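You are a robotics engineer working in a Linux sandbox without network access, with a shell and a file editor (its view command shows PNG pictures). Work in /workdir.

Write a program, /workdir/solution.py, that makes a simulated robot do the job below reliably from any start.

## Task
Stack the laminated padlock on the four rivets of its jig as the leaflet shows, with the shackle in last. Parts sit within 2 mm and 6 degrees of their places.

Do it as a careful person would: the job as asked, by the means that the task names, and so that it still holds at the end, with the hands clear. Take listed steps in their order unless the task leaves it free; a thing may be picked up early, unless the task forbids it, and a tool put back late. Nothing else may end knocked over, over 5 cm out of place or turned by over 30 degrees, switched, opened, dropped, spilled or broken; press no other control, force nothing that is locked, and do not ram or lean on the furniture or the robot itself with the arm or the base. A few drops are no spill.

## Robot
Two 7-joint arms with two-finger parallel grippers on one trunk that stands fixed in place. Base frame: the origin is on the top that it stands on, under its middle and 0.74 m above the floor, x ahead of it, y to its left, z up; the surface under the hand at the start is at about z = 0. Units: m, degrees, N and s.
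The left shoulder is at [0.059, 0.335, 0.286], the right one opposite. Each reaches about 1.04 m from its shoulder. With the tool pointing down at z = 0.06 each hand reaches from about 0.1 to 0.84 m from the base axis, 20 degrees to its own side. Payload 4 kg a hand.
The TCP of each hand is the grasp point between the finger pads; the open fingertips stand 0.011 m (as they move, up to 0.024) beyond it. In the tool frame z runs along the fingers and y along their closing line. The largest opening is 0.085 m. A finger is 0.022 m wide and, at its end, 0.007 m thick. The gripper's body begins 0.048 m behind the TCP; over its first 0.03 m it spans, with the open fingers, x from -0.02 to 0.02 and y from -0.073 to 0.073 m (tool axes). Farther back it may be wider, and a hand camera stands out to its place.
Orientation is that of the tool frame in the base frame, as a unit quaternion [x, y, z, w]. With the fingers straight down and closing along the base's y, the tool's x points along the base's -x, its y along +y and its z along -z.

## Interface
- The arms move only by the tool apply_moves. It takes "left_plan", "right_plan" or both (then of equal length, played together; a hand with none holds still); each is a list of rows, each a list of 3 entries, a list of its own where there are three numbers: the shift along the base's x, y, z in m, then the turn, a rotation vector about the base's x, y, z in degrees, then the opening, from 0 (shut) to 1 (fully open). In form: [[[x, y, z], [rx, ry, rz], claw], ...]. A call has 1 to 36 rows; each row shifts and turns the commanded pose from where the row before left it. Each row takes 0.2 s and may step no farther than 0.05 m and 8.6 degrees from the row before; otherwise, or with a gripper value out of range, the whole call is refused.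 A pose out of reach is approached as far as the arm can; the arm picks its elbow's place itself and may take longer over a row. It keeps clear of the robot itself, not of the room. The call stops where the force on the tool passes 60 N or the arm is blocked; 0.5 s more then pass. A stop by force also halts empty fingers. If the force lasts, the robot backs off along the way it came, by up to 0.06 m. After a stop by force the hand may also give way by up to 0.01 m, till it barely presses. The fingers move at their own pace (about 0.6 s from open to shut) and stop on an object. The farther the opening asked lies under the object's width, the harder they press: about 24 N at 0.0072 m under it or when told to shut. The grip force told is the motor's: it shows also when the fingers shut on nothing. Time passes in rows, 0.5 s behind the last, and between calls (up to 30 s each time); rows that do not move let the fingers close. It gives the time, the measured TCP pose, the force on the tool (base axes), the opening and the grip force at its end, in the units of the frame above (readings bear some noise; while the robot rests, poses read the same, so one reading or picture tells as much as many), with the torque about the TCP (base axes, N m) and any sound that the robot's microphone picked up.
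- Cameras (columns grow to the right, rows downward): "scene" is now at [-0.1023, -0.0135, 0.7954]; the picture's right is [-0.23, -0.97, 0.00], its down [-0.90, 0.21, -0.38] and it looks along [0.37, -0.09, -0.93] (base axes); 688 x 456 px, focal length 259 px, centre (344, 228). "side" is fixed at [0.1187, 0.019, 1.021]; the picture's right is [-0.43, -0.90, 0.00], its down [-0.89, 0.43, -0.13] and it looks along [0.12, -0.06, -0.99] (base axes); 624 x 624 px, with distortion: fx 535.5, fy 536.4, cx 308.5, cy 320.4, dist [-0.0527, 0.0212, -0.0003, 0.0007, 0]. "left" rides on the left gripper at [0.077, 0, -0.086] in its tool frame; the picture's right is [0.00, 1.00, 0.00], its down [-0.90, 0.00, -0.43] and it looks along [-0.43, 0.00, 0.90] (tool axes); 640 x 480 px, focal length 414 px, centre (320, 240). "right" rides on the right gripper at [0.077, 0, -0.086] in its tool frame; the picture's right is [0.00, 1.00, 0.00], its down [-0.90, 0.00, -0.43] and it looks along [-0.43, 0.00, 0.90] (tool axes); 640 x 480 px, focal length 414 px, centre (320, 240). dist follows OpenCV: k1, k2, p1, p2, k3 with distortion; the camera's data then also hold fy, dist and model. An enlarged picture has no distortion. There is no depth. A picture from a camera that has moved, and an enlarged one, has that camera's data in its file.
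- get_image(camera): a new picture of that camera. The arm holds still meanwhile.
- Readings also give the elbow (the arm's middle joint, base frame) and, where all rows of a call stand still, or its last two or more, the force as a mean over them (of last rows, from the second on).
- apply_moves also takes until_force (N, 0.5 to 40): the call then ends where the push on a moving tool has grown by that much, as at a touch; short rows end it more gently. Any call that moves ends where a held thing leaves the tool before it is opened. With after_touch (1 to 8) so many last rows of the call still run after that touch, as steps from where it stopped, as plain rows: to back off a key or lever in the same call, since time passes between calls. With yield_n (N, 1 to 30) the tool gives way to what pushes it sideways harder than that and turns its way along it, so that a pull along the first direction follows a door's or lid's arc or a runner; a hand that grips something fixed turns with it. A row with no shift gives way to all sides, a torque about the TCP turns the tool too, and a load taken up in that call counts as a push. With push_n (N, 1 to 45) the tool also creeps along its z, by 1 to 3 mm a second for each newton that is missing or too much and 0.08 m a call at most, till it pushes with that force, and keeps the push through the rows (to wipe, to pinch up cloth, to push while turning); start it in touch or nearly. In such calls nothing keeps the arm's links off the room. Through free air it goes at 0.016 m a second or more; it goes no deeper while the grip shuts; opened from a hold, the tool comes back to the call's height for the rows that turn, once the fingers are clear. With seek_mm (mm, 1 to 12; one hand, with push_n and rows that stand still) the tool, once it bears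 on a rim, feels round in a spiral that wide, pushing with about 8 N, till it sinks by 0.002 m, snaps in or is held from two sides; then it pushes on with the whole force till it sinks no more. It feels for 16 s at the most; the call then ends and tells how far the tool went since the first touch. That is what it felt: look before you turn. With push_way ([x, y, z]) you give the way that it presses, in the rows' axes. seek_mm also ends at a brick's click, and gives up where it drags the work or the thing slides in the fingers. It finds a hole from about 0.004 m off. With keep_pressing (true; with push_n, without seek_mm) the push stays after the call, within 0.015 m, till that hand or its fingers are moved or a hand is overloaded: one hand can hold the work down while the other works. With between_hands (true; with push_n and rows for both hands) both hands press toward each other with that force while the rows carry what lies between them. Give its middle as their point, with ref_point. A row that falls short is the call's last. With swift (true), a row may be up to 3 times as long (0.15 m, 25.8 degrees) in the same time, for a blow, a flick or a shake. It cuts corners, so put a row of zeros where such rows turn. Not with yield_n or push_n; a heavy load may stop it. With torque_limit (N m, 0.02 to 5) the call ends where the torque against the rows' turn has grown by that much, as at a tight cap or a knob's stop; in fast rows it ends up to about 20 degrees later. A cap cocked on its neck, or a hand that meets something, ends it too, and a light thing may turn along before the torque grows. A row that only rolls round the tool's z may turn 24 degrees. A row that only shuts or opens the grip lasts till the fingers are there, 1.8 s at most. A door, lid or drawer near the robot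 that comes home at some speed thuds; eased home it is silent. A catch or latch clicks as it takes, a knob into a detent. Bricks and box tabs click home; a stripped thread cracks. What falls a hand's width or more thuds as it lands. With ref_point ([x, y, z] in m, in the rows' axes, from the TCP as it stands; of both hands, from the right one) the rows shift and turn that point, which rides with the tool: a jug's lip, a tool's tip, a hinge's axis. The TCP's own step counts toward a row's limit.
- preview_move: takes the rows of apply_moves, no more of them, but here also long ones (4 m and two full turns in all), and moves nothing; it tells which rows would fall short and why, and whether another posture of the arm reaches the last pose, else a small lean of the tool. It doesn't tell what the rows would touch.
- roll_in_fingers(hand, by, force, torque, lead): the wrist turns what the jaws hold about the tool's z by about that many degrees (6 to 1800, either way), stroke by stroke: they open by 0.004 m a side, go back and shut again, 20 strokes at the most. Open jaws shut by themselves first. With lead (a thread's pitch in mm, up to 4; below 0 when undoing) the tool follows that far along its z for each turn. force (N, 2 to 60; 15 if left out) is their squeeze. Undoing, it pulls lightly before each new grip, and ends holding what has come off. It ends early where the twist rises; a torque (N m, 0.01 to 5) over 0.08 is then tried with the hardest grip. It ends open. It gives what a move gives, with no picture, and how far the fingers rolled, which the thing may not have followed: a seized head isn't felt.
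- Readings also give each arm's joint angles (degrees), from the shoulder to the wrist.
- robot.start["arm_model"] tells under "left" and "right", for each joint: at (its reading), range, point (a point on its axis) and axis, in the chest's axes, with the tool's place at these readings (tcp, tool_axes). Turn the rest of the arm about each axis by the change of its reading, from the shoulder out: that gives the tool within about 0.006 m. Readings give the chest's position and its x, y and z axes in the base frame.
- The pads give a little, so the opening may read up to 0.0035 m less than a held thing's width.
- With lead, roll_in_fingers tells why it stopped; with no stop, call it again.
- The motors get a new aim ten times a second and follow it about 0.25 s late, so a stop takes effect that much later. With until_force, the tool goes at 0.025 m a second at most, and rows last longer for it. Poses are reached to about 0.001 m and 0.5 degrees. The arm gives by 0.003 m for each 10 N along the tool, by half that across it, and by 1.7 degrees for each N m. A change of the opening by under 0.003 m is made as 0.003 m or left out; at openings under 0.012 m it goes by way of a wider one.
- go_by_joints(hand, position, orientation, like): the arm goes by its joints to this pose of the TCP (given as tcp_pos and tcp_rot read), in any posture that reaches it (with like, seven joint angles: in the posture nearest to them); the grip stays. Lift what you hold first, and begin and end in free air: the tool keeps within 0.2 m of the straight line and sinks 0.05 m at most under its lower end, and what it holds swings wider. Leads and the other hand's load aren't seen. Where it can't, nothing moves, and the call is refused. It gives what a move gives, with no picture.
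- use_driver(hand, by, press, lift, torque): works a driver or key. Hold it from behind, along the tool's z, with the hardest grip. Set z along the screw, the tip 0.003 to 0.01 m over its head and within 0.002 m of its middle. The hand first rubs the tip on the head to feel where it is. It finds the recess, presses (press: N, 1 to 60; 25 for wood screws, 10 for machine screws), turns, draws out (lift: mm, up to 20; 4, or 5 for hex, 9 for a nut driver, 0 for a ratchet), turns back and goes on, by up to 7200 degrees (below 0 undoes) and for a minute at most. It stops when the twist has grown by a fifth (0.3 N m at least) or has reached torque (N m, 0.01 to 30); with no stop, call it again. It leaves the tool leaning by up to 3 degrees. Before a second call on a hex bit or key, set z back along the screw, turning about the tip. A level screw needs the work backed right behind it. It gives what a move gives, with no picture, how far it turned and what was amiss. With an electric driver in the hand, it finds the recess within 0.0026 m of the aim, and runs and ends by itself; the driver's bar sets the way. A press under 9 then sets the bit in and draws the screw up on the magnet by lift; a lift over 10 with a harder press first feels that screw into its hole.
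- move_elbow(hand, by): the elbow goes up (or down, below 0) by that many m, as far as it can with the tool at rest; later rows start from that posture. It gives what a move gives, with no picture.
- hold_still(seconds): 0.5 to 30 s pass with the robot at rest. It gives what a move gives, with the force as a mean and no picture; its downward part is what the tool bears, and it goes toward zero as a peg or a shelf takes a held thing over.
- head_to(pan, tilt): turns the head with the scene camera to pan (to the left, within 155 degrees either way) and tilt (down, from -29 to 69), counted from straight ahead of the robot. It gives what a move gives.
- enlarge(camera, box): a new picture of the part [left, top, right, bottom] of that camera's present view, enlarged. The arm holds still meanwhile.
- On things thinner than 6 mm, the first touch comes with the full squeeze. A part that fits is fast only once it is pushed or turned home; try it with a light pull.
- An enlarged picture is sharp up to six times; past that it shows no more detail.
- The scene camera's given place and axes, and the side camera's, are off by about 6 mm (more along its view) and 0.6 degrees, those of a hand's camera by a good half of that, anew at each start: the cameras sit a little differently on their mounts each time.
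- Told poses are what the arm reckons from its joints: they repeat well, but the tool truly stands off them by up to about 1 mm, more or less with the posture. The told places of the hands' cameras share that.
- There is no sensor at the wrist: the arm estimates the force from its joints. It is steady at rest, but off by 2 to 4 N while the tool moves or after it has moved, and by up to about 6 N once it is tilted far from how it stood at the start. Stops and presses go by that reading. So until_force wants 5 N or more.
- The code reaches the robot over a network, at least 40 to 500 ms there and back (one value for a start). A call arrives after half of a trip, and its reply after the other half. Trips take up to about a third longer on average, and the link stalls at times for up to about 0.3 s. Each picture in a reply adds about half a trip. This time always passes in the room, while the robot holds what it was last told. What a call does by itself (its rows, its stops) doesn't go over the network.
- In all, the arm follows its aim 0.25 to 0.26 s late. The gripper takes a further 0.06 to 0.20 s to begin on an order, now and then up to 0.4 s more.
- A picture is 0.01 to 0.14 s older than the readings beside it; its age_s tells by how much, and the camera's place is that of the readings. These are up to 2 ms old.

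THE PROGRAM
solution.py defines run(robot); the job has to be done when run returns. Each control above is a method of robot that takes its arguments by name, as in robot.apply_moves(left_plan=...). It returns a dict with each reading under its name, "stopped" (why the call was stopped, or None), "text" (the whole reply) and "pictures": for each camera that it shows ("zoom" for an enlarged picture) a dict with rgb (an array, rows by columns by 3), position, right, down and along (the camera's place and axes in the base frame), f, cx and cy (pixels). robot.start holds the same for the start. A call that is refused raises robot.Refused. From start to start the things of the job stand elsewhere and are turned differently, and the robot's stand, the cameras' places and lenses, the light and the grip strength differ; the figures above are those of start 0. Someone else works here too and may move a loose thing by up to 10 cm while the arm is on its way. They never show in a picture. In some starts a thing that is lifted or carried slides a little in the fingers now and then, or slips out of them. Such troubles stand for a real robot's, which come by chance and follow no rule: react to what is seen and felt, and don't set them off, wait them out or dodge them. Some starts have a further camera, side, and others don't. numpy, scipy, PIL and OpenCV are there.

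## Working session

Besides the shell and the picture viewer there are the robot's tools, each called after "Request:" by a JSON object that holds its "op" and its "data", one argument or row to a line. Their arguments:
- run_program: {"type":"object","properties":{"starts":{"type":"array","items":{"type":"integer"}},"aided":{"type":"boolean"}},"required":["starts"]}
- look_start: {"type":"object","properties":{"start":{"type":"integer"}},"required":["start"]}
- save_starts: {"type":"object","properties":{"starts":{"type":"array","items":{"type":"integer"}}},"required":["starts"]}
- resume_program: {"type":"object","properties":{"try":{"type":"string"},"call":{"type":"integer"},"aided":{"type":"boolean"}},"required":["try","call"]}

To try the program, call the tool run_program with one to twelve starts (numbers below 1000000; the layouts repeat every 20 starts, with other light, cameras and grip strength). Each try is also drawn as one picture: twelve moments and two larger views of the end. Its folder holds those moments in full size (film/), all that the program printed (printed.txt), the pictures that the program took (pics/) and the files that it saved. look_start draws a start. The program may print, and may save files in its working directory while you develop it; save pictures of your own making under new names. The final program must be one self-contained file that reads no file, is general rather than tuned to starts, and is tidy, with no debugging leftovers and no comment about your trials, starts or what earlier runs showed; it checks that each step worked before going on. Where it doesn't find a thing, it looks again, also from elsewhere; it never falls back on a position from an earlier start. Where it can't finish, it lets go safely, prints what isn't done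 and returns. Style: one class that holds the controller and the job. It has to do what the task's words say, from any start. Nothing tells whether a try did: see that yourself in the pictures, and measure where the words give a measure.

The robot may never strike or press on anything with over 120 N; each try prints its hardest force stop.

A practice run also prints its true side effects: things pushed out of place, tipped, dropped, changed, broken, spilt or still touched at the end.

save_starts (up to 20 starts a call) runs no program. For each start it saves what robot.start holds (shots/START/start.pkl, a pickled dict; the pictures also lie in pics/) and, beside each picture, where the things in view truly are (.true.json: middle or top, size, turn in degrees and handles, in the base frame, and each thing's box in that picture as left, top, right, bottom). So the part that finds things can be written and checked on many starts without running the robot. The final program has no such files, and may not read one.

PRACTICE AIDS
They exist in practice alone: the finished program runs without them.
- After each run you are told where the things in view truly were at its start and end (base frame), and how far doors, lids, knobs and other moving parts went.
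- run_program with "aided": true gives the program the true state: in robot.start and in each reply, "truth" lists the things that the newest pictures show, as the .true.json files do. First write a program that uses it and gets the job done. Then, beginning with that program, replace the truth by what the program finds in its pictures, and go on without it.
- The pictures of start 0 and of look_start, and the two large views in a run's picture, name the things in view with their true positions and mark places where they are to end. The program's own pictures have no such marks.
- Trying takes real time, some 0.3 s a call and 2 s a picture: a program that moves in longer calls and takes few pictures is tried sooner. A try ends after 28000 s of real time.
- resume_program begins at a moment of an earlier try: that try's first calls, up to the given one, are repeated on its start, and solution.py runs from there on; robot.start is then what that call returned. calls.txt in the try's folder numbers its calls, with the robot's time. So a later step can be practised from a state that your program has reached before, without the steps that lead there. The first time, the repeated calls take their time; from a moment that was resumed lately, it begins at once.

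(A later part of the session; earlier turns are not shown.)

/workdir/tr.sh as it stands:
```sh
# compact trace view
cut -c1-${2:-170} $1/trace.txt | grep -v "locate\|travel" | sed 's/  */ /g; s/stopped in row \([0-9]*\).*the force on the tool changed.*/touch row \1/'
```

Request:
{"op": "run_program", "data": {
  "starts": [210,212,213,215,216,219],
  "aided": true
}}

```text
start 210: the program ran to its end; ended at 4117 s after 1287 calls; force stops 0; side effects: none; picture: runs/034_start210/film.png
truly, at the start (base frame, m): blue bumper middle [0.192, -0.188, 0.021], turned -94.0 degrees; silver body plate middle [0.193, 0.111, 0.019], turned -88.0 degrees; silver body plate middle [0.334, 0.21, 0.019], turned -88.0 degrees; silver body plate middle [0.187, 0.299, 0.019], turned -88.0 degrees; silver body plate middle [0.265, 0.114, 0.019], turned -88.0 degrees; silver body plate middle [0.262, 0.208, 0.019], turned -88.0 degrees; black window plate middle [0.337, 0.116, 0.019], turned -88.0 degrees; black window plate middle [0.259, 0.302, 0.019], turned -88.0 degrees; black window plate middle [0.264, -0.193, 0.019], turned -94.0 degrees; gold top plate middle [0.19, 0.205, 0.019], turned -88.0 degrees; gold top plate middle [0.33, 0.304, 0.019], turned -88.0 degrees; brass lock core middle [0.221, -0.444, 0.017], turned 10.0 degrees; red locking bar middle [0.221, -0.286, 0.015], turned -116.0 degrees; loose shackle middle [0.333, -0.234, 0.045], turned -94.0 degrees; laminated padlock leaflet middle [0.509, -0.08, 0.133], turned -88.0 degrees; plate board middle [0.262, 0.208, 0.009], turned -88.0 degrees
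truly, at the end (base frame, m): blue bumper middle [0.286, -0.03, 0.02], turned -90.0 degrees; silver body plate middle [0.285, -0.03, 0.025], turned -90.0 degrees; silver body plate middle [0.286, -0.03, 0.029], turned -90.0 degrees; silver body plate middle [0.285, -0.03, 0.033], turned -90.0 degrees; silver body plate middle [0.286, -0.03, 0.037], turned -90.0 degrees; silver body plate middle [0.285, -0.03, 0.041], turned -90.0 degrees; black window plate middle [0.285, -0.03, 0.045], turned -90.0 degrees; black window plate middle [0.285, -0.03, 0.053], turned -90.0 degrees; black window plate middle [0.285, -0.03, 0.049], turned -90.0 degrees; gold top plate middle [0.285, -0.03, 0.057], turned -90.0 degrees; gold top plate middle [0.286, -0.03, 0.061], turned -90.0 degrees; brass lock core middle [0.285, -0.03, 0.033], turned 146.0 degrees; red locking bar middle [0.285, -0.03, 0.049], turned -90.0 degrees; loose shackle middle [0.236, -0.001, 0.013], turned -26.0 degrees; padlock parts board middle [0.265, -0.233, 0.012], turned -92.0 degrees; plate board middle [0.262, 0.209, 0.009], turned -88.0 degrees
LOST bumper after 5.0s, moved [ 37.   50.9 112. ], to jig [ -55.7 -106.1  145.3]
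retry bumper 16; LOST body plate after 4.8s, moved [-0.3 -0.6 82.8], to jig [-20.7 143.7 114.3]
retry body plate 27; LOST body plate after 4.4s, moved [-0.4  0.3 81.9], to jig [-23.8 237.6 113.9]
retry body plate 31; LOST core after 5.9s, moved [-0.1 -0.9 73.4], to jig [ -61.3 -416.2  119.3]
retry core 16; retry core 16; LOST bar after 3.2s, moved [ 1.4  1.2 16.4], to jig [ -66.8 -256.5   57.6]
retry bar 43; LOST window plate after 4.6s, moved [-0.2  0.2 82.8], to jig [-25.3 332.7 113.5]
retry window plate 51; LOST shackle after 6.6s, moved [-49.7 205.3  65.7], to jig [  0.1  -0.1 128.3]
retry shackle 43; retry shackle 43; retry shackle 43; retry shackle 43; retry shackle 43; retry shackle 43; retry shackle 43; retry shackle 43; retry shackle 43; retry shackle 43; retry shackle 43; retry shackle 43; retry shackle 43; retry shackle 43; retry shackle 43; Stopped: the shackle did not get to its place. Not stacked: shackle

start 212: the program ran to its end; ended at 2050 s after 845 calls; force stops 0; side effects: none; picture: runs/034_start212/film.png
truly, at the start (base frame, m): blue bumper middle [0.179, -0.217, 0.021], turned -93.0 degrees; silver body plate middle [0.194, 0.123, 0.019], turned -82.0 degrees; silver body plate middle [0.324, 0.235, 0.019], turned -82.0 degrees; silver body plate middle [0.168, 0.309, 0.019], turned -82.0 degrees; silver body plate middle [0.265, 0.133, 0.019], turned -82.0 degrees; silver body plate middle [0.252, 0.226, 0.019], turned -82.0 degrees; black window plate middle [0.336, 0.142, 0.019], turned -82.0 degrees; black window plate middle [0.24, 0.319, 0.019], turned -82.0 degrees; black window plate middle [0.251, -0.221, 0.019], turned -93.0 degrees; gold top plate middle [0.181, 0.216, 0.019], turned -82.0 degrees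; gold top plate middle [0.311, 0.329, 0.019], turned -82.0 degrees; brass lock core middle [0.212, -0.008, 0.017], turned -36.0 degrees; red locking bar middle [0.233, -0.301, 0.015], turned -84.0 degrees; loose shackle middle [0.321, -0.26, 0.045], turned -93.0 degrees; laminated padlock leaflet middle [0.506, -0.006, 0.133], turned -89.0 degrees; padlock parts board middle [0.249, -0.257, 0.012], turned -93.0 degrees
truly, at the end (base frame, m): blue bumper middle [0.286, -0.03, 0.02], turned -90.0 degrees; silver body plate middle [0.286, -0.03, 0.033], turned -90.0 degrees; silver body plate middle [0.286, -0.03, 0.037], turned -90.0 degrees; silver body plate middle [0.286, -0.03, 0.041], turned -90.0 degrees; silver body plate middle [0.286, -0.03, 0.025], turned -90.0 degrees; silver body plate middle [0.286, -0.03, 0.029], turned -90.0 degrees; black window plate middle [0.286, -0.03, 0.045], turned -90.0 degrees; black window plate middle [0.286, -0.03, 0.049], turned -90.0 degrees; black window plate middle [0.286, -0.03, 0.053], turned -90.0 degrees; gold top plate middle [0.286, -0.03, 0.057], turned -90.0 degrees; gold top plate middle [0.285, -0.03, 0.061], turned -90.0 degrees; brass lock core middle [0.286, -0.03, 0.033], turned -178.0 degrees; red locking bar middle [0.286, -0.03, 0.049], turned 90.0 degrees; loose shackle middle [0.283, -0.03, 0.08], turned -90.0 degrees; padlock parts board middle [0.25, -0.257, 0.012], turned -93.0 degrees; plate board middle [0.252, 0.226, 0.009], turned -82.0 degrees
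LOST body plate after 4.4s, moved [ -2.  -60.5 113.9], to jig [ 36.8 203.8 145.6]
retry body plate 23; LOST body plate after 6.0s, moved [ 112.5 -255.5  112. ], to jig [ -3.6  84.  146.5]
retry body plate 39; LOST core after 5.0s, moved [ 73.1 -21.9  75.9], to jig [ -0.   -0.2 119.5]
retry core 16; retry core 16; retry core 16; LOST window plate after 4.1s, moved [  0.8  -0.1 114.1], to jig [ -34.  -190.9  146.1]
retry window plate 43; LOST bar after 5.6s, moved [ 51.9 241.2 105.7], to jig [ -0.7 -29.9 145.4]
retry bar 43; retry bar 43; retry bar 43; retry bar 43; LOST window plate after 3.1s, moved [-0.3 -0.9 19.6], to jig [-46.  348.6  51. ]
retry window plate 47; retry window plate 51; LOST shackle after 5.1s, moved [-17.  156.1  84.1], to jig [ 18.9 -74.6 145.6]
retry shackle 43; retry shackle 43; retry shackle 43; retry shackle 43; retry shackle 43; retry shackle 43; Stopped: no shackle was found. Not stacked: shackle

start 213: the program ran to its end; ended at 512 s after 253 calls; force stops 0; side effects: none; picture: runs/034_start213/film.png
truly, at the start (base frame, m): blue bumper middle [0.178, -0.205, 0.021], turned -89.0 degrees; silver body plate middle [0.187, 0.113, 0.019], turned -84.0 degrees; silver body plate middle [0.32, 0.221, 0.019], turned -84.0 degrees; silver body plate middle [0.167, 0.3, 0.019], turned -84.0 degrees; silver body plate middle [0.258, 0.12, 0.019], turned -84.0 degrees; silver body plate middle [0.249, 0.214, 0.019], turned -84.0 degrees; black window plate middle [0.33, 0.128, 0.019], turned -84.0 degrees; black window plate middle [0.239, 0.307, 0.019], turned -84.0 degrees; black window plate middle [0.25, -0.204, 0.019], turned -89.0 degrees; gold top plate middle [0.177, 0.206, 0.019], turned -84.0 degrees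; gold top plate middle [0.311, 0.315, 0.019], turned -84.0 degrees; brass lock core middle [0.356, -0.103, 0.017], turned -93.0 degrees; red locking bar middle [0.271, -0.297, 0.015], turned 46.0 degrees; loose shackle middle [0.323, -0.239, 0.045], turned -89.0 degrees; laminated padlock leaflet middle [0.511, 0.004, 0.133], turned -95.0 degrees; plate board middle [0.249, 0.214, 0.009], turned -84.0 degrees
truly, at the end (base frame, m): blue bumper middle [0.285, -0.03, 0.02], turned -90.0 degrees; silver body plate middle [0.285, -0.03, 0.029], turned -89.0 degrees; silver body plate middle [0.285, -0.03, 0.037], turned -89.0 degrees; silver body plate middle [0.286, -0.03, 0.041], turned -90.0 degrees; silver body plate middle [0.285, -0.03, 0.025], turned -89.0 degrees; silver body plate middle [0.285, -0.03, 0.033], turned -89.0 degrees; black window plate middle [0.33, 0.128, 0.019], turned -84.0 degrees; black window plate middle [0.239, 0.307, 0.019], turned -84.0 degrees; black window plate middle [0.25, -0.204, 0.019], turned -89.0 degrees; gold top plate middle [0.177, 0.206, 0.019], turned -84.0 degrees; gold top plate middle [0.311, 0.315, 0.019], turned -84.0 degrees; brass lock core middle [0.34, -0.025, 0.008], turned 164.0 degrees; red locking bar middle [0.271, -0.297, 0.015], turned 46.0 degrees; loose shackle middle [0.323, -0.239, 0.045], turned -89.0 degrees; padlock parts board middle [0.251, -0.24, 0.012], turned -89.0 degrees; plate board middle [0.249, 0.214, 0.009], turned -84.0 degrees
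LOST core after 4.9s, moved [-22.9  26.4 101.2], to jig [ 49.2 -47.2 145.4]
retry core 16; retry core 16; retry core 16; retry core 16; retry core 16; retry core 16; retry core 16; retry core 16; retry core 16; retry core 16; retry core 16; retry core 16; retry core 16; retry core 16; retry core 16; Stopped: the core did not get to its place. Not stacked: core, window plate, bar, window plate, window plate, top plate, top plate, shackle

start 215: the program ran to its end; ended at 606 s after 303 calls; force stops 0; side effects: none; picture: runs/034_start215/film.png
truly, at the start (base frame, m): blue bumper middle [0.222, -0.253, 0.021], turned -86.0 degrees; silver body plate middle [0.214, 0.088, 0.019], turned -99.0 degrees; silver body plate middle [0.37, 0.159, 0.019], turned -99.0 degrees; silver body plate middle [0.242, 0.274, 0.019], turned -99.0 degrees; silver body plate middle [0.285, 0.077, 0.019], turned -99.0 degrees; silver body plate middle [0.299, 0.17, 0.019], turned -99.0 degrees; black window plate middle [0.356, 0.066, 0.019], turned -99.0 degrees; black window plate middle [0.313, 0.263, 0.019], turned -99.0 degrees; black window plate middle [0.294, -0.249, 0.019], turned -86.0 degrees; gold top plate middle [0.228, 0.181, 0.019], turned -99.0 degrees; gold top plate middle [0.384, 0.252, 0.019], turned -99.0 degrees; brass lock core middle [0.541, -0.374, 0.017], turned 41.0 degrees; red locking bar middle [0.305, -0.305, 0.015], turned -1.0 degrees; loose shackle middle [0.368, -0.28, 0.045], turned -86.0 degrees; laminated padlock leaflet middle [0.555, -0.09, 0.133], turned -90.0 degrees; rivet jig middle [0.335, -0.08, 0.034], turned -90.0 degrees
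truly, at the end (base frame, m): blue bumper middle [0.336, -0.08, 0.02], turned -90.0 degrees; silver body plate middle [0.336, -0.08, 0.041], turned -90.0 degrees; silver body plate middle [0.336, -0.08, 0.025], turned -90.0 degrees; silver body plate middle [0.335, -0.08, 0.033], turned -90.0 degrees; silver body plate middle [0.336, -0.08, 0.029], turned -89.0 degrees; silver body plate middle [0.336, -0.08, 0.037], turned -90.0 degrees; black window plate middle [0.335, -0.08, 0.045], turned -90.0 degrees; black window plate middle [0.335, -0.08, 0.053], turned -90.0 degrees; black window plate middle [0.335, -0.08, 0.049], turned -90.0 degrees; gold top plate middle [0.336, -0.08, 0.061], turned -90.0 degrees; gold top plate middle [0.336, -0.08, 0.057], turned -90.0 degrees; brass lock core middle [0.336, -0.08, 0.033], turned 33.0 degrees; red locking bar middle [0.335, -0.08, 0.049], turned 90.0 degrees; loose shackle middle [0.336, -0.08, 0.079], turned -90.0 degrees; padlock parts board middle [0.296, -0.284, 0.012], turned -86.0 degrees; plate board middle [0.299, 0.17, 0.009], turned -99.0 degrees
LOST core after 3.3s, moved [-1.   0.  20.4], to jig [ 205.9 -292.8   65. ]
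retry core 16; LOST bar after 6.7s, moved [-17.9 100.4 104.3], to jig [ -48.  -126.4  143.5]
retry bar 43; LOST window plate after 4.3s, moved [ 0.1  0.  81.1], to jig [-22.1 343.3 115.1]
retry window plate 51; LOST shackle after 5.6s, moved [-0.3  0.3 83.9], to jig [  31.2 -198.8  144.4]
retry shackle 43; The padlock is stacked.

start 216: the program ran to its end; ended at 507 s after 274 calls; force stops 0; side effects: none; picture: runs/034_start216/film.png
truly, at the start (base frame, m): blue bumper middle [0.187, -0.213, 0.021], turned -88.0 degrees; silver body plate middle [0.183, 0.104, 0.019], turned -95.0 degrees; silver body plate middle [0.335, 0.185, 0.019], turned -95.0 degrees; silver body plate middle [0.2, 0.291, 0.019], turned -95.0 degrees; silver body plate middle [0.254, 0.098, 0.019], turned -95.0 degrees; silver body plate middle [0.263, 0.191, 0.019], turned -95.0 degrees; black window plate middle [0.326, 0.091, 0.019], turned -95.0 degrees; black window plate middle [0.272, 0.285, 0.019], turned -95.0 degrees; black window plate middle [0.259, -0.21, 0.019], turned -88.0 degrees; gold top plate middle [0.191, 0.198, 0.019], turned -95.0 degrees; gold top plate middle [0.343, 0.278, 0.019], turned -95.0 degrees; brass lock core middle [0.37, -0.188, 0.026], turned 151.0 degrees; red locking bar middle [0.263, -0.298, 0.015], turned -88.0 degrees; loose shackle middle [0.333, -0.243, 0.045], turned -88.0 degrees; laminated padlock leaflet middle [0.514, -0.046, 0.133], turned -89.0 degrees; rivet jig middle [0.285, -0.03, 0.034], turned -90.0 degrees
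truly, at the end (base frame, m): blue bumper middle [0.285, -0.03, 0.02], turned -90.0 degrees; silver body plate middle [0.285, -0.03, 0.037], turned -90.0 degrees; silver body plate middle [0.285, -0.029, 0.025], turned -90.0 degrees; silver body plate middle [0.285, -0.03, 0.033], turned -90.0 degrees; silver body plate middle [0.285, -0.03, 0.029], turned -90.0 degrees; silver body plate middle [0.285, -0.029, 0.041], turned -90.0 degrees; black window plate middle [0.285, -0.029, 0.053], turned -90.0 degrees; black window plate middle [0.285, -0.029, 0.045], turned -91.0 degrees; black window plate middle [0.285, -0.029, 0.049], turned -91.0 degrees; gold top plate middle [0.285, -0.029, 0.057], turned -90.0 degrees; gold top plate middle [0.285, -0.029, 0.061], turned -90.0 degrees; brass lock core middle [0.285, -0.029, 0.033], turned 165.0 degrees; red locking bar middle [0.285, -0.029, 0.049], turned -91.0 degrees; loose shackle middle [0.288, -0.029, 0.08], turned -90.0 degrees; padlock parts board middle [0.261, -0.246, 0.012], turned -88.0 degrees; plate board middle [0.263, 0.191, 0.009], turned -95.0 degrees
LOST core after 4.0s, moved [ 0.   0.  92.1], to jig [  84.7 -158.7  145. ]
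retry core 16; LOST bar after 5.1s, moved [ 25.7 152.9 105.9], to jig [   3.2 -117.   145.9]
retry bar 43; LOST shackle after 5.3s, moved [-48.4 213.7  82.8], to jig [ -0.    0.3 144.7]
retry shackle 43; The padlock is stacked.

start 219: the program ran to its end; ended at 650 s after 289 calls; force stops 0; side effects: none; picture: runs/034_start219/film.png
truly, at the start (base frame, m): blue bumper middle [0.182, -0.19, 0.021], turned -96.0 degrees; silver body plate middle [0.182, 0.12, 0.019], turned -92.0 degrees; silver body plate middle [0.329, 0.209, 0.019], turned -92.0 degrees; silver body plate middle [0.188, 0.308, 0.019], turned -92.0 degrees; silver body plate middle [0.254, 0.118, 0.019], turned -92.0 degrees; silver body plate middle [0.257, 0.212, 0.019], turned -92.0 degrees; black window plate middle [0.326, 0.115, 0.019], turned -92.0 degrees; black window plate middle [0.26, 0.306, 0.019], turned -92.0 degrees; black window plate middle [0.254, -0.197, 0.019], turned -96.0 degrees; gold top plate middle [0.185, 0.214, 0.019], turned -92.0 degrees; gold top plate middle [0.332, 0.303, 0.019], turned -92.0 degrees; brass lock core middle [0.34, -0.358, 0.008], turned -8.0 degrees; red locking bar middle [0.245, -0.285, 0.015], turned -96.0 degrees; loose shackle middle [0.322, -0.24, 0.045], turned -96.0 degrees; laminated padlock leaflet middle [0.52, -0.035, 0.133], turned -92.0 degrees; rivet jig middle [0.285, -0.03, 0.034], turned -90.0 degrees
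truly, at the end (base frame, m): blue bumper middle [0.286, -0.03, 0.02], turned -90.0 degrees; silver body plate middle [0.286, -0.03, 0.041], turned -90.0 degrees; silver body plate middle [0.286, -0.03, 0.033], turned -90.0 degrees; silver body plate middle [0.286, -0.03, 0.037], turned -90.0 degrees; silver body plate middle [0.286, -0.03, 0.029], turned -90.0 degrees; silver body plate middle [0.286, -0.03, 0.025], turned -90.0 degrees; black window plate middle [0.326, 0.115, 0.019], turned -92.0 degrees; black window plate middle [0.26, 0.306, 0.019], turned -92.0 degrees; black window plate middle [0.257, -0.201, 0.019], turned -96.0 degrees; gold top plate middle [0.185, 0.214, 0.019], turned -92.0 degrees; gold top plate middle [0.332, 0.303, 0.019], turned -92.0 degrees; brass lock core middle [0.194, -0.197, 0.017], turned 39.0 degrees; red locking bar middle [0.246, -0.286, 0.015], turned -97.0 degrees; loose shackle middle [0.325, -0.244, 0.045], turned -96.0 degrees; padlock parts board middle [0.254, -0.236, 0.012], turned -96.0 degrees; plate board middle [0.257, 0.212, 0.009], turned -92.0 degrees
LOST core after 6.1s, moved [-104.8  202.4  117.8], to jig [ -50.1 -129.   146.3]
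retry core 16; retry core 16; retry core 16; retry core 16; retry core 16; retry core 16; retry core 16; retry core 16; retry core 16; retry core 16; retry core 16; retry core 16; retry core 16; retry core 16; retry core 16; Stopped: the core did not get to its place. Not stacked: core, window plate, bar, window plate, window plate, top plate, top plate, shackle
```

```bash
cd /workdir && sh tr.sh runs/034_start213 200 | awk '/LOST core/{f=1} f{print}' | grep -v "^ *scan\|ELBOW" | cut -c1-170 | head -50; echo ....; sh tr.sh runs/034_start219 200 | awk '/ADD body plate 39 True/{f=1} f{print}' | grep -v "^ *scan\|ELBOW" | cut -c1-170 | head -70
```

```text
LOST core after 4.9s, moved [-22.9 26.4 101.2], to jig [ 49.2 -47.2 145.4]
 set_down None
 insert None
 recognise p43 core 0.72 [345.8 -9.6 7.9 -16.4 0. 90.3]
ADD core 16 False t=238.3 cpu=17
 plan core [345.8 -9.6 7.9] right (0, 0, 17) [ 0 0 -1] w34 t0 cost 40.0 final False yaw -16>-61 ok True
 recognise p44 core 0.87 [345.8 -8.8 7.8 -16.2 0. 89.9]
 move right t=253.6 SHORT [ 0.3 0.3 13.5 0.2 0.1 -0.2] F [0.4, 0.5, 2.2] w 44.8 touch row 13
 move right t=255.0 SHORT [ 0.1 0.5 13.5 0.2 0.1 -0.2] F [1.1, 0.2, 2.5] w 44.8 touch row 4
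 pick None w 44.8 jig [284.9 -29.9 -0.6 90.2 0. 0. ]
 recognise p46 core 0.86 [346. -9. 7.8 -16.4 -0. 90. ]
ADD core 16 False t=260.3 cpu=21
 plan core [346. -9. 7.8] right (0, 0, 17) [ 0 0 -1] w34 t0 cost 45.8 final False yaw -16>-61 ok True
 recognise p47 core 0.87 [345.6 -8.8 7.8 -16.4 0. 89.9]
 move right t=273.0 SHORT [ 0.4 0.7 13.2 0.1 0.1 -0.3] F [0.5, -0.2, 1.3] w 44.8 touch row 12
 move right t=274.4 SHORT [ 0.3 0.8 13.2 0.2 0.1 -0.3] F [0.6, 0.0, 1.6] w 44.8 touch row 3
 pick None w 44.8 jig [284.9 -29.9 -0.6 90.2 0. 0. ]
 recognise p49 core 0.87 [345.8 -9. 7.8 -16.4 -0. 90. ]
ADD core 16 False t=279.7 cpu=25
 recognise p51 core 0.48 [349.5 -10.4 7.9 -22. -0. 89.9]
 recognise p53 core 0.42 [349.9 -8.4 16.8 -22.1 -0. 89.9]
 recognise p55 core 0.73 [346.1 -9.7 7.8 -16.4 0. 90.3]
ADD core 16 False t=292.2 cpu=31
 plan core [346.1 -9.7 7.8] left (0, 0, 17) [ 0 0 -1] w34 t0 cost 48.2 final False yaw -16>-16 ok True
 recognise p56 core 0.86 [344.6 -8.5 7.8 -16.3 0. 90. ]
 pick None w 44.8 jig [284.9 -29.9 -0.6 90.2 0. 0. ]
ADD core 16 False t=307.9 cpu=35
 recognise p58 core 0.83 [344.3 -9. 6.2 -17. -9.6 94.1]
ADD core 16 False t=316.0 cpu=39
 plan core [344.3 -9. 6.2] left (0, 0, 17) [0 0 1] w34 t0 cost 47.5 final False yaw 164>163 ok True
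 recognise p59 core 0.69 [344.9 -9.1 7.9 -16.6 -0. 90.3]
 move left t=332.4 SHORT [-0.5 -0.1 13.3 0.3 -0. 0.3] F [0.1, 1.2, 0.2] w 44.8 touch row 13
 move left t=334.0 SHORT [-0.5 -0.8 13.3 -0. 0.2 -0. ] F [0.3, 0.7, -0.6] w 44.8 touch row 4
 pick None w 44.8 jig [284.9 -29.9 -0.6 90.2 0. 0. ]
 recognise p61 core 0.85 [344.1 -8.9 7.8 -16.4 0. 90. ]
ADD core 16 False t=342.5 cpu=43
 recognise p63 core 0.85 [344.2 -9.3 7.8 -16.2 0. 90. ]
ADD core 16 False t=348.2 cpu=47
 plan core [344.2 -9.3 7.8] left (0, 0, 17) [ 0 0 -1] w34 t0 cost 49.2 final False yaw -16>-16 ok True
 recognise p64 core 0.86 [344.3 -8.7 7.8 -16.1 0. 90. ]
 move left t=361.5 SHORT [ 0.4 0.4 13.1 0.1 -0.1 -0.1] F [0.1, 1.1, -0.6] w 44.8 touch row 13
 move left t=363.0 SHORT [ 0.2 0.2 12.9 -0.2 -0.2 -0.2] F [1.0, 1.5, 0.5] w 44.8 touch row 4
 pick None w 44.8 jig [284.9 -29.9 -0.6 90.2 0. 0. ]
 recognise p66 core 0.73 [344. -9.7 7. -18. 19.2 85.1]
ADD core 16 False t=368.6 cpu=51
 plan core [344. -9.7 7. ] right (0, 0, 17) [ 0 0 -1] w34 t-10 cost 60.9 final False yaw -16>-62 ok True
 recognise p67 core 0.85 [345.8 -8.6 7.9 -16.2 -0. 89.8]
 pick None w 44.8 jig [284.9 -29.9 -0.6 90.2 0. 0. ]
ADD core 16 False t=385.8 cpu=55
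 plan core [345.8 -8.6 7.9] right (0, 0, 17) [0 0 1] w34 t0 cost 56.2 final False yaw -196>-196 ok True
....
ADD body plate 39 True t=215.5 cpu=17
 plan core [ 342.4 -342.3 7.8] left (0, 0, 23) [-1. -0. -0.] w16 t-10 cost 33.8 final False yaw 82>37 ok True
 recognise p45 core 0.77 [ 341.9 -341.6 7.9 -7.8 -0. 90.3]
 move left t=237.7 ok [ 0.7 -0.1 0.8 0. 0.4 0.2] F [-0.4, 0.8, -0.1] w 27.3 
 squeeze t=239.3 w 15.7 force 30.8
 pick [-22.8 -0.1 16.2 -89.8 0.4 -79.6] w 15.7 jig [285.3 -29.8 -0.9 90.3 0. 0. ]
 move left t=245.4 SHORT [ 51.7 -105.2 87.5 -0.2 -0.2 15. ] F [-0.5, 0.8, 0.6] w 5.3 left the tool (injected) [45.2, 38.6, -31.8, 90.6, 13.4, 50.4, 49.6]
LOST core after 6.1s, moved [-104.8 202.4 117.8], to jig [ -50.1 -129. 146.3]
 set_down None
 recognise p47 window plate 0.91 [ 253.4 -197. 17. 84.2 -0. -0. ]
 recognise p48 core 0.84 [ 178.4 -180.4 16.9 -140.9 -0. -89.8]
ADD core 16 False t=251.8 cpu=21
 plan core [ 178.4 -180.4 16.9] left (0, 0, 23) [1. 0. 0.] w16 t0 cost 23.7 final False yaw 129>84 ok True
 recognise p49 core 0.85 [ 179. -181. 16.9 -141. 0. -90. ]
 move left t=269.7 SHORT [-0.2 -0.6 5.7 -0. 0.3 -0. ] F [-0.7, 0.0, 0.9] w 26.9 touch row 17
 move left t=271.2 SHORT [-0.5 -0.5 5.7 -0.3 -0. -0.1] F [-1.3, -0.3, 1.2] w 26.9 touch row 3
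 pick None w 26.9 jig [285.3 -29.8 -0.9 90.3 0. 0. ]
 recognise p51 core 0.82 [ 181.2 -178.7 16.9 39.1 -0. 90.2]
ADD core 16 False t=280.3 cpu=25
 plan core [ 181.2 -178.7 16.9] left (0, 0, 23) [-1. -0. -0.] w16 t0 cost 32.4 final False yaw 129>84 ok True
 recognise p52 core 0.85 [ 181.6 -178.9 16.9 38.9 0. 89.9]
 move left t=297.1 SHORT [-0.2 0.2 5.8 -0. 0.3 -0.3] F [-0.8, 0.4, 1.7] w 27.3 touch row 17
 move left t=298.6 SHORT [-0.3 0.2 5.8 -0.2 0.2 -0. ] F [-0.4, 0.2, 0.6] w 27.3 touch row 3
 pick None w 27.6 jig [285.3 -29.8 -0.9 90.3 0. 0. ]
 recognise p54 core 0.83 [ 181.3 -178.9 16.9 -141. -0. -90.4]
ADD core 16 False t=307.3 cpu=29
 plan core [ 181.3 -178.9 16.9] left (0, 0, 17) [ 0 0 -1] w34 t0 cost 37.9 final False yaw 39>-6 ok True
 recognise p55 core 0.84 [ 180.9 -178.6 16.8 -140.8 -0. -89.9]
 move left t=321.3 SHORT [-0.1 0.4 5.4 0.1 -0.1 0.2] F [-0.5, 0.9, -0.8] w 45.1 touch row 16
 move left t=322.9 SHORT [-0.1 0.1 5.4 0.1 -0.1 0.2] F [-0.7, 0.6, -1.4] w 45.1 touch row 3
 pick None w 45.1 jig [285.3 -29.8 -0.9 90.3 0. 0. ]
 recognise p57 core 0.85 [ 180.8 -178.3 16.9 38.9 -0. 89.9]
ADD core 16 False t=328.6 cpu=33
 plan core [ 180.8 -178.3 16.9] left (0, 0, 23) [-1. -0. -0.] w16 t0 cost 42.2 final False yaw 129>84 ok True
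 recognise p58 core 0.87 [ 181.5 -179.1 16.9 39. -0. 90. ]
 move left t=345.4 SHORT [-0.8 -0.5 5.8 -0. 0. -0.3] F [0.9, 0.7, 2.3] w 27.3 touch row 17
 move left t=346.8 SHORT [-0.7 -0.5 5.8 -0.2 0.2 0.2] F [0.9, 0.5, 2.6] w 27.3 touch row 3
 pick None w 27.3 jig [285.3 -29.8 -0.9 90.3 0. 0. ]
 recognise p60 core 0.83 [ 180.8 -178.8 16.9 39.1 -0. 90.4]
ADD core 16 False t=355.5 cpu=37
 plan core [ 180.8 -178.8 16.9] left (0, 0, 17) [0 0 1] w34 t0 cost 47.4 final False yaw 219>174 ok True
 recognise p61 core 0.89 [ 181.5 -178.5 17.1 39. -0. 89.7]
 move left t=374.4 SHORT [ 0. -1.1 4.9 0.1 0.1 -0.1] F [-1.7, 0.9, 1.5] w 45.1 touch row 15
 move left t=376.1 SHORT [ 0.1 -0.9 4.9 0.2 0.2 -0.1] F [-1.8, 1.0, 1.4] w 45.1 touch row 3
 pick None w 45.1 jig [285.3 -29.8 -0.9 90.3 0. 0. ]
 recognise p63 core 0.85 [ 180.9 -178.3 16.8 -141. 0. -89.9]
ADD core 16 False t=388.8 cpu=41
 plan core [ 180.9 -178.3 16.8] left (0, 0, 23) [1. 0. 0.] w16 t0 cost 50.2 final False yaw 129>84 ok True
 recognise p64 core 0.84 [ 181.6 -178.8 16.9 -141.1 -0. -90. ]
 move left t=407.9 SHORT [-0.2 0.4 5.9 -0.1 0. -0.1] F [-0.9, 0.4, 1.1] w 27.3 touch row 17
 move left t=409.4 SHORT [-0.3 -1. 5.7 -0.1 0. -0.1] F [-1.1, 0.4, 0.9] w 27.3 touch row 3
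 pick None w 27.3 jig [285.3 -29.8 -0.9 90.3 0. 0. ]
 recognise p66 core 0.81 [ 181.2 -178.7 16.9 39. -0. 90.2]
ADD core 16 False t=419.7 cpu=45
 plan core [ 181.2 -178.7 16.9] left (0, 0, 17) [ 0 0 -1] w34 t0 cost 55.8 final False yaw 39>-6 ok True
 recognise p67 core 0.86 [ 180.9 -178.6 16.8 39.1 0. 89.9]
 move left t=433.9 SHORT [ 0.1 -0.8 5.2 0.1 0.3 -0.2] F [-1.2, -0.2, 1.7] w 44.8 touch row 17
 move left t=435.4 SHORT [ 0.2 -0.3 5.2 -0.2 0.1 0.3] F [-1.5, -0.2, 0.8] w 45.1 touch row 3
 pick None w 44.8 jig [285.3 -29.8 -0.9 90.3 0. 0. ]
 recognise p69 core 0.85 [ 180.7 -178.2 16.8 -140.9 0. -89.9]
ADD core 16 False t=441.1 cpu=49
 plan core [ 180.7 -178.2 16.8] left (0, 0, 23) [1. 0. 0.] w16 t10 cost 60.1 final False yaw 129>84 ok True
 recognise p70 core 0.87 [ 181.4 -179.1 16.9 -141. -0. -90. ]
 move left t=458.5 SHORT [-0.1 -0.8 5.5 -0.2 0. -0.3] F [-2.8, -0.6, 1.8] w 27.3 touch row 17
 move left t=460.4 SHORT [ 0.3 -1.2 5.3 -0.2 0.4 0.2] F [-2.6, -0.1, 1.4] w 27.3 touch row 3
 pick None w 27.3 jig [285.3 -29.8 -0.9 90.3 0. 0. ]
 recognise p72 core 0.93 [ 181. -178.8 20.7 -142.3 28.1 -92.9]
ADD core 16 False t=469.1 cpu=54
 plan core [ 181. -178.8 20.7] right (0, 0, 23) [ 0.9 -0.5 -0. ] w16 t37 cost 31.1 final False yaw -231>-75 ok True
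 recognise p73 core 0.84 [ 181.7 -179.1 17. -140.9 0. -90. ]
```

```bash
cd /workdir && cp src/main.py solution.py; sh tr.sh runs/034_start212 200 | awk '/LOST shackle/{f=1} f{print}' | grep -v "^ *scan\|ELBOW" | cut -c1-170 | head -75; echo ....; cut -c1-200 runs/034_start216/trace.txt | awk '/LOST shackle/{f=1} f{print}' | sed 's/  */ /g' | grep -v "^ *scan\|ELBOW\|travel" | head -30
```

```text
LOST shackle after 5.1s, moved [-17. 156.1 84.1], to jig [ 18.9 -74.6 145.6]
 set_down None
 insert None
 recognise p105 shackle 0.22 [297.7 45.9 0. 111. 0. -0. ]
 recognise p106 shackle 0.19 [267.6 38.9 17. 106.4 0. -0. ]
 recognise p107 shackle 0.52 [288. 84.5 7. 12.8 6.4 80.1]
ADD shackle 43 False t=810.5 cpu=84
 plan shackle [288. 84.5 7. ] left (0, 0, 40) [-1 0 0] w47.6 t-10 cost 37.5 final False yaw 103>13 ok True
 recognise p108 shackle 0.39 [288.6 86.3 13.7 13.2 -0. 90. ]
 pick None w 58.8 jig [285.5 -30. -0.5 89.7 0. 0. ]
 recognise p110 shackle 0.28 [304.6 57. 17. 102.2 0. 0. ]
 recognise p111 shackle 0.31 [296.4 56.8 17. 102.3 -0. 0. ]
 recognise p112 shackle 0.26 [304.7 53.8 0. 104.8 0. 0. ]
 recognise p113 shackle 0.32 [ 303.1 23. 13.7 -166.4 0. 90. ]
 recognise p115 shackle 0.27 [324. 67.7 0. 102.2 0. -0. ]
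 recognise p116 shackle 0.29 [298.6 60. 9. 102.2 0. 0. ]
 recognise p117 shackle 0.26 [325. 62.8 -0. 102.2 0. 0. ]
 recognise p118 shackle 0.31 [ 300.5 26.6 13.7 -169.9 -0. 90. ]
 recognise p120 shackle 0.35 [293.8 58. 0. 106. -0. 0. ]
 recognise p121 shackle 0.20 [264.8 46.7 17. 106.1 -0. -0. ]
 recognise p122 shackle 0.28 [295.4 48. 17. 103.7 -0. 0. ]
 recognise p123 shackle 0.70 [289.2 82.2 0.1 12.2 3. 73.3]
 rummage p125 shackle missing {'shackle': 1} None
 rummage p127 shackle missing {'shackle': 1} None
 recognise p129 shackle 0.28 [304. 57.5 17. 104. -0. -0. ]
 recognise p130 shackle 0.31 [296.5 56.2 17. 102.3 0. 0. ]
 recognise p131 shackle 0.21 [303.4 54.6 9. 94.4 0. 0. ]
 recognise p132 shackle 0.36 [ 301.7 28.3 13.7 -166.5 0. 90. ]
 rummage p133 shackle missing {'shackle': 1} None
 rummage p134 shackle missing {'shackle': 1} None
 recognise p136 shackle 0.28 [326.8 69.8 17. 102.1 0. 0. ]
 recognise p137 shackle 0.29 [298.8 60.2 9. 102.2 -0. -0. ]
 recognise p138 shackle 0.25 [327.9 64.9 17. 102.2 0. 0. ]
 recognise p139 shackle 0.32 [ 300.6 27.9 13.7 -169.8 0. 90. ]
 rummage p140 shackle missing {'shackle': 1} None
 rummage p141 shackle missing {'shackle': 1} None
 recognise p143 shackle 0.35 [293.9 58.1 -0. 106. 0. -0. ]
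 recognise p144 shackle 0.29 [294.2 57.1 0. 106. 0. -0. ]
 recognise p145 shackle 0.30 [296. 45. 17. 105. -0. 0.]
 recognise p146 shackle 0.43 [285.1 84.1 4.7 19.4 0. 90. ]
 rummage p147 shackle missing {'shackle': 1} None
 rummage p148 shackle missing {'shackle': 1} None
 recognise p150 shackle 0.05 [619.3 216. 9. 88.2 0. -0. ]
 recognise p151 shackle 0.11 [624.6 247.5 0. 90.1 0. -0. ]
 recognise p152 shackle 0.20 [ 548.1 197.8 17. -178.6 7.3 1. ]
 recognise p154 shackle 0.32 [296. 57.3 9. 101.5 0. -0. ]
 recognise p155 shackle 0.32 [295.8 57.9 9. 101.4 -0. -0. ]
 recognise p156 shackle 0.43 [299.4 55.4 25.3 100.6 -0.5 -0.5]
 recognise p157 shackle 0.46 [298.6 58.6 24.2 100.1 -3.6 -0.4]
 recognise p158 shackle 0.32 [ 301.8 21.7 13.7 -168.9 0. 90. ]
 recognise p160 shackle 0.22 [301.3 68.5 9. 100.1 0. -0. ]
 recognise p161 shackle 0.23 [286.3 65.4 9. 105.1 -0. -0. ]
 recognise p162 shackle 0.18 [299.1 61. 17. 88.2 -0. 0. ]
 recognise p163 shackle 0.29 [ 305.7 25.9 4.7 -164.1 0. 90. ]
 recognise p165 shackle 0.04 [588. 227.8 17. 102.9 0. -0. ]
 recognise p166 shackle 0.25 [305.8 77.8 14.1 100.9 -15.7 17.5]
 recognise p167 shackle 0.20 [302.4 65.4 9. 97.6 0. 0. ]
 recognise p168 shackle 0.25 [296.6 79.7 9. 98.2 0. 0. ]
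 recognise p170 shackle 0.07 [626.8 262.6 -0. 89.5 -0. -0. ]
 recognise p171 shackle 0.04 [560.4 218.3 9. 138.8 -0. 0. ]
 recognise p172 shackle 0.19 [650.1 278.6 5.7 85. 8.2 -31.4]
 recognise p173 shackle 0.06 [617.1 305.2 17. 88.2 -0. -0. ]
 recognise p175 shackle 0.22 [301.6 60.1 0. 105.1 0. -0. ]
 recognise p176 shackle 0.31 [294.4 58.6 0. 104.2 0. -0. ]
 recognise p177 shackle 0.19 [304.4 46.4 17. 99.5 -0. 0. ]
 recognise p178 shackle 0.63 [288.9 82.4 -0. 12.4 3.5 73.6]
 recognise p181 shackle 0.26 [292.2 49.7 17. 106.9 0. -0. ]
 recognise p182 shackle 0.22 [262.1 59.9 9. 97.8 -0. -0. ]
 recognise p183 shackle 0.08 [ 40.1 -49.5 17. 9.4 0. -0. ]
 recognise p184 shackle 0.28 [291. 53.6 17. 106.6 0. -0. ]
 recognise p185 shackle 0.77 [289.5 81.4 1.1 12.8 3. 75.7]
ADD shackle 43 False t=1141.9 cpu=366
 plan shackle [289.5 81.4 1.1] left (0, 0, 40) [-1 0 0] w47.6 t0 cost 39.5 final False yaw 103>13 ok True
 recognise p186 shackle 0.61 [289.2 83.1 3.2 12.4 3.4 74.5]
 move left t=1161.7 ok [ 0. -0.3 -0.4 0.2 -0.3 -0.3] F [0.3, 0.2, 0.6] w 58.5 
....
LOST shackle after 5.3s, moved [-48.4 213.7 82.8], to jig [ -0. 0.3 144.7]
 set_down None
 insert None
 locate p74 plain 0.27/-24 [ 379.4 -111.1 4.5 0.5 0. -0. ] d0 [19.9 -0.6 -4.5 -0. 0. 0.5]
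 locate p74 plain 0.45/31 [ 379.6 -115.5 2.1 1.5 1.3 -9.6] d0 [-18.8 14.5 -7.3 20.4 31. -2. ]
 recognise p74 shackle 0.45 [ 379.6 -115.5 2.1 1.5 1.3 -9.6]
 locate p75 plain 0.24/-36 [ 375.3 -110.2 9.1 15.1 -0. 0. ] d0 [ 17.3 -26.7 0.1 0. 0. 5.1]
 locate p75 plain 0.25/-28 [ 375.5 -107.7 15.1 15.7 -10.1 -3.1] d0 [-14.6 17.5 -11.3 29.1 20. 3.5]
 recognise p75 shackle 0.24 [ 372.9 -108.1 17. 14.5 -0. 0. ]
 locate p76 plain 0.21/-41 [ 361.1 -113. 9.2 173.6 0. -0. ] d0 [21.1 -5.5 0.2 0. -0. 13.6]
 locate p76 plain 0.21/-39 [ 360.8 -110.3 18.9 174.6 1.7 0. ] d0 [-16.3 17.7 -7.6 29.8 28.4 0.4]
 recognise p76 shackle 0.21 [ 359.8 -110.7 17. 174.6 0. -0. ]
 locate p77 shackle 0.45/33 [ 414.7 -113.2 11.3 -88.2 -0. 90. ] d0 [ 1.2 0.3 -2.4 -0. -0. 1.8]
 locate p77 shackle 0.81/151 [ 414.3 -114.1 5.8 -87.6 2.2 91.5] d0 [ 7.9 -8.1 -32.5 32.1 28.8 1.1]
 recognise p77 shackle 0.81 [ 414.3 -114.1 5.8 -87.6 2.2 91.5]
ADD shackle 43 False t=452.1 cpu=29
 plan shackle [ 414.3 -114.1 5.8] left (-19.1, 0, 40) [1 0 0] w9.4 t-32 cost 43.1 final True yaw 182>0 ok False
 plan shackle [ 414.3 -114.1 5.8] left (-19.1, 0, 40) [1 0 0] w9.4 t-37 cost 44.2 final True yaw 182>0 ok True
 locate p78 shackle 0.74/116 [ 414.1 -115.1 2.6 -88.2 -0. 90. ] d0 [-0.3 -1.1 -2.3 -0. 0. -0.5]
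 locate p78 shackle 0.75/118 [ 414. -115.1 2.5 -88.2 0.1 89.5] d0 [ 4.6 -4.5 -18.9 30.1 30.5 0. ]
 recognise p78 shackle 0.75 [ 414. -115.1 2.5 -88.2 0.1 89.5]
 move left t=477.5 ok [-0.7 -0.1 0.9 0.1 0.4 0.2] F [1.3, -1.8, 4.5] w 20.4 
 squeeze t=479.1 w 9.6 force 23.9
 pick [ 25.2 19.2 46.9 90.1 0.2 -127.1] w 9.6 jig [283.7 -29.3 -0.6 90.5 0. 0. ]
 locate p79 plain 0.39/20 [283.7 -28.9 0. 88.9 -0. 0. ] d0 [ 0. 0.4 0.6 0. 0. -1.6]
 measure [ 24.9 19.2 45.8 90.2 0.2 -126.6] w 9.6 jig [283.7 -28.9 0. 88.9 0. 0. ]
 move left t=494.8 ok [ 0.6 0. 2.6 0. -0.4 0.3] F [3.5, -0.4, 5.5] w 9.6 
 lower True
 locate p80 plain 0.62/112 [284.5 -29.4 -0.2 89.3 0. 0. ] d0 [ 0.8 -0.6 -0.2 -0. 0. 0.5]
 confirm True
```

Request:
{"op": "run_program", "data": {
  "starts": [420]
}}

```text
start 420: the program ran to its end; ended at 1376 s after 520 calls; force stops 0; side effects: none; picture: runs/035_start420/film.png
truly, at the start (base frame, m): blue bumper middle [0.244, -0.286, 0.021], turned -80.0 degrees; silver body plate middle [0.223, 0.083, 0.019], turned -95.0 degrees; silver body plate middle [0.375, 0.165, 0.019], turned -95.0 degrees; silver body plate middle [0.239, 0.271, 0.019], turned -95.0 degrees; silver body plate middle [0.295, 0.077, 0.019], turned -95.0 degrees; silver body plate middle [0.303, 0.171, 0.019], turned -95.0 degrees; black window plate middle [0.367, 0.071, 0.019], turned -95.0 degrees; black window plate middle [0.311, 0.265, 0.019], turned -95.0 degrees; black window plate middle [0.315, -0.274, 0.019], turned -80.0 degrees; gold top plate middle [0.231, 0.177, 0.019], turned -95.0 degrees; gold top plate middle [0.383, 0.258, 0.019], turned -95.0 degrees; brass lock core middle [0.229, -0.159, 0.017], turned 17.0 degrees; red locking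 bar middle [0.351, -0.331, 0.015], turned 85.0 degrees; loose shackle middle [0.392, -0.297, 0.045], turned -80.0 degrees; plate board middle [0.303, 0.171, 0.009], turned -95.0 degrees; laminated padlock leaflet middle [0.569, -0.091, 0.133], turned -90.0 degrees
truly, at the end (base frame, m): blue bumper middle [0.336, -0.08, 0.02], turned -89.0 degrees; silver body plate middle [0.335, -0.08, 0.037], turned -90.0 degrees; silver body plate middle [0.336, -0.08, 0.025], turned -89.0 degrees; silver body plate middle [0.336, -0.08, 0.033], turned -89.0 degrees; silver body plate middle [0.336, -0.08, 0.029], turned -89.0 degrees; silver body plate middle [0.335, -0.08, 0.041], turned -90.0 degrees; black window plate middle [0.335, -0.08, 0.045], turned -90.0 degrees; black window plate middle [0.336, -0.08, 0.049], turned -90.0 degrees; black window plate middle [0.336, -0.081, 0.053], turned -90.0 degrees; gold top plate middle [0.336, -0.08, 0.061], turned -90.0 degrees; gold top plate middle [0.336, -0.081, 0.057], turned -90.0 degrees; brass lock core middle [0.336, -0.08, 0.033], turned 12.0 degrees; red locking bar middle [0.335, -0.08, 0.049], turned 90.0 degrees; loose shackle middle [0.383, -0.064, 0.013], turned 20.0 degrees; padlock parts board middle [0.321, -0.309, 0.012], turned -80.0 degrees; plate board middle [0.303, 0.171, 0.009], turned -95.0 degrees
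Stopped: the shackle did not get to its place. Not stacked: shackle
```

```bash
cd /workdir; sed -n 205,260p runs/035_start420/calls.txt | cut -c1-150; ls runs/035_start420/pics | sed -n 150,200p | grep png | tr '\n' ' '
```

```text
205 391.1 s apply_moves
206 391.3 s preview_move
207 392.5 s apply_moves
208 399.1 s apply_moves
209 399.2 s enlarge
210 403.9 s apply_moves
211 405.5 s apply_moves
212 406.8 s apply_moves
213 410.3 s apply_moves
214 410.4 s enlarge
215 413.2 s apply_moves
216 414.9 s apply_moves
217 415.9 s apply_moves
218 416.0 s enlarge
219 416.6 s preview_move
220 417.8 s apply_moves
221 420.6 s apply_moves
222 420.7 s enlarge
223 425.6 s apply_moves
224 427.0 s apply_moves
225 428.2 s apply_moves
226 429.7 s apply_moves
227 431.1 s apply_moves
228 436.2 s apply_moves
229 436.3 s get_image
230 436.8 s enlarge
231 437.4 s enlarge
232 438.5 s enlarge
233 443.6 s preview_move
234 445.3 s apply_moves
235 449.5 s apply_moves
236 449.6 s enlarge
237 455.0 s preview_move
238 458.5 s apply_moves
239 458.6 s enlarge
240 463.7 s preview_move
241 465.3 s move_elbow
242 468.9 s apply_moves
243 469.0 s enlarge
244 473.8 s apply_moves
245 475.2 s apply_moves
246 476.5 s apply_moves
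247 477.9 s apply_moves
248 479.5 s apply_moves
249 484.8 s apply_moves
250 484.9 s get_image
251 485.4 s enlarge
252 486.1 s enlarge
253 486.7 s enlarge
254 487.7 s enlarge
255 492.7 s preview_move
256 494.3 s apply_moves
257 496.7 s move_elbow
258 498.9 s apply_moves
259 499.0 s enlarge
260 503.9 s preview_move
274_zoom.png 277_zoom.png 282_zoom.png 289_right.png 290_zoom.png 291_zoom.png 292_zoom.png 293_zoom.png 299_zoom.png 302_zoom.png 305_right.png 306_zoom.png 307_zoom.png 308_zoom.png 309_zoom.png 311_right.png 312_zoom.png 313_zoom.png 314_zoom.png 315_zoom.png 320_zoom.png 323_right.png 324_zoom.png 325_zoom.png 326_zoom.png 327_zoom.png 
```

```bash
cd /workdir && sh tr.sh runs/034_start210 200 | awk '/LOST shackle/{f=1} f{print}' | grep -v "^ *scan\|ELBOW\|shackle 0\.[0-3]" | cut -c1-150 | head -60
```

```text
LOST shackle after 6.6s, moved [-49.7 205.3 65.7], to jig [ 0.1 -0.1 128.3]
 set_down None
 insert None
 recognise p96 shackle 0.56 [258.2 38.5 -2.4 -35.7 -8.6 91.7]
 recognise p102 shackle 0.52 [255.8 36.3 -6.2 -32.6 -9.3 84.2]
 recognise p107 shackle 0.51 [257.8 41.9 2.2 -36.3 -26.1 92.3]
 confirm False
 rummage p110 shackle missing {'shackle': 1} None
 confirm False
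 rummage p113 shackle missing {'shackle': 1} None
 recognise p116 shackle 0.57 [258.9 39.2 5.1 -33.4 -33.4 89.5]
 rummage p117 shackle missing {'shackle': 1} None
 rummage p118 shackle missing {'shackle': 1} None
 recognise p123 shackle 0.57 [257.2 37.6 6.2 -35.1 -23.9 89.9]
 rummage p124 shackle missing {'shackle': 1} None
 rummage p125 shackle missing {'shackle': 1} None
 recognise p130 shackle 0.49 [260.4 34.1 17.2 -32. -26.2 83.8]
ADD shackle 43 False t=910.3 cpu=246
 plan shackle [260.4 34.1 17.2] right (0, 0, 67.4) [ 0 0 -1] w9.4 t20 cost 54.0 final False yaw -35>-78 ok True
 recognise p131 shackle 0.77 [263.7 38.7 9.2 -35.2 -30.1 89. ]
 pick None w 20.8 jig [284.7 -30.8 0.4 90.2 0. 0. ]
 recognise p136 shackle 0.62 [261.8 39.3 10.7 -35.6 -27.6 91.5]
ADD shackle 43 False t=941.1 cpu=254
 plan shackle [261.8 39.3 10.7] right (0, 0, 67.4) [ 0 0 -1] w9.4 t32 cost 44.9 final False yaw -35>-125 ok True
 recognise p137 shackle 0.77 [262.8 39.4 11.3 -35.1 -26.4 89.9]
 move right t=962.5 SHORT [-2.4 1.9 6.1 -0. -0.1 -0. ] F [-3.3, -0.9, 1.8] w 20.1 touch row 16
 move right t=964.1 SHORT [-1.6 0.8 3.1 -0. -0.1 -0. ] F [-2.6, -0.5, 0.6] w 20.1 touch row 4
 squeeze t=966.0 w 0.0 force 34.2
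 pick None w 20.1 jig [284.7 -30.8 0.4 90.2 0. 0. ]
 recognise p142 shackle 0.53 [256.3 37.3 13.7 -25.7 -0. 90. ]
 recognise p147 shackle 0.53 [255. 34.4 -10.8 -29.7 14.6 73.6]
 recognise p153 shackle 0.64 [255.6 35.5 10.2 -24.6 -13.4 83.3]
ADD shackle 43 False t=990.5 cpu=266
 plan shackle [255.6 35.5 10.2] left (-19.1, 0, 40) [-1 0 0] w9.4 t32 cost 47.6 final True yaw 65>180 ok True
 recognise p154 shackle 0.42 [256.5 43. 13.7 -26.4 -11.7 93.5]
 pick None w 20.8 jig [284.7 -30.8 0.4 90.2 0. 0. ]
 recognise p158 shackle 0.63 [252.3 37.9 11.3 -26.4 -27.8 92.4]
ADD shackle 43 False t=1019.0 cpu=269
 plan shackle [252.3 37.9 11.3] left (0, 0, 67.4) [ 0 0 -1] w9.4 t10 cost 50.3 final False yaw -25>154 ok True
 recognise p159 shackle 0.71 [254.2 38.3 10.2 -25.4 -31.1 89.2]
 move left t=1037.0 ok [ 0.6 -0.7 -0.2 -0.1 -0.1 -0.1] F [-0.8, 0.4, 2.5] w 20.1 
 squeeze t=1038.7 w 15.5 force 42.6
 pick None w 20.5 jig [284.7 -30.8 0.4 90.2 0. 0. ]
 recognise p163 shackle 0.55 [252.9 32.1 16.4 -19.1 26.5 103.8]
 rummage p175 shackle missing {'shackle': 1} None
 rummage p177 shackle missing {'shackle': 1} None
 recognise p182 shackle 0.57 [251.9 34.7 0.3 -25.8 -23.1 91.3]
 rummage p183 shackle missing {'shackle': 1} None
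 rummage p184 shackle missing {'shackle': 1} None
 recognise p189 shackle 0.50 [253.4 31.1 1.9 -28. -22.2 88.4]
 rummage p190 shackle missing {'shackle': 1} None
 rummage p191 shackle missing {'shackle': 1} None
 rummage p196 shackle missing {'shackle': 1} None
 recognise p205 shackle 0.58 [248.6 30.4 1.8 -25.9 -23.6 90.1]
 recognise p211 shackle 0.63 [251.4 31.1 7.6 -24.9 -25.4 89. ]
 recognise p223 shackle 0.57 [247.4 33.2 -23.4 -27.5 17.6 73.2]
 recognise p241 shackle 0.44 [252.6 28.6 13.4 -18.2 -36.3 81.1]
 recognise p249 shackle 0.40 [238.1 3.2 9. 64.7 -0. 0. ]
 recognise p252 shackle 0.56 [257.1 33. 6. -24.2 38.9 91.8]
 rummage p259 shackle missing {'shackle': 1} None
```

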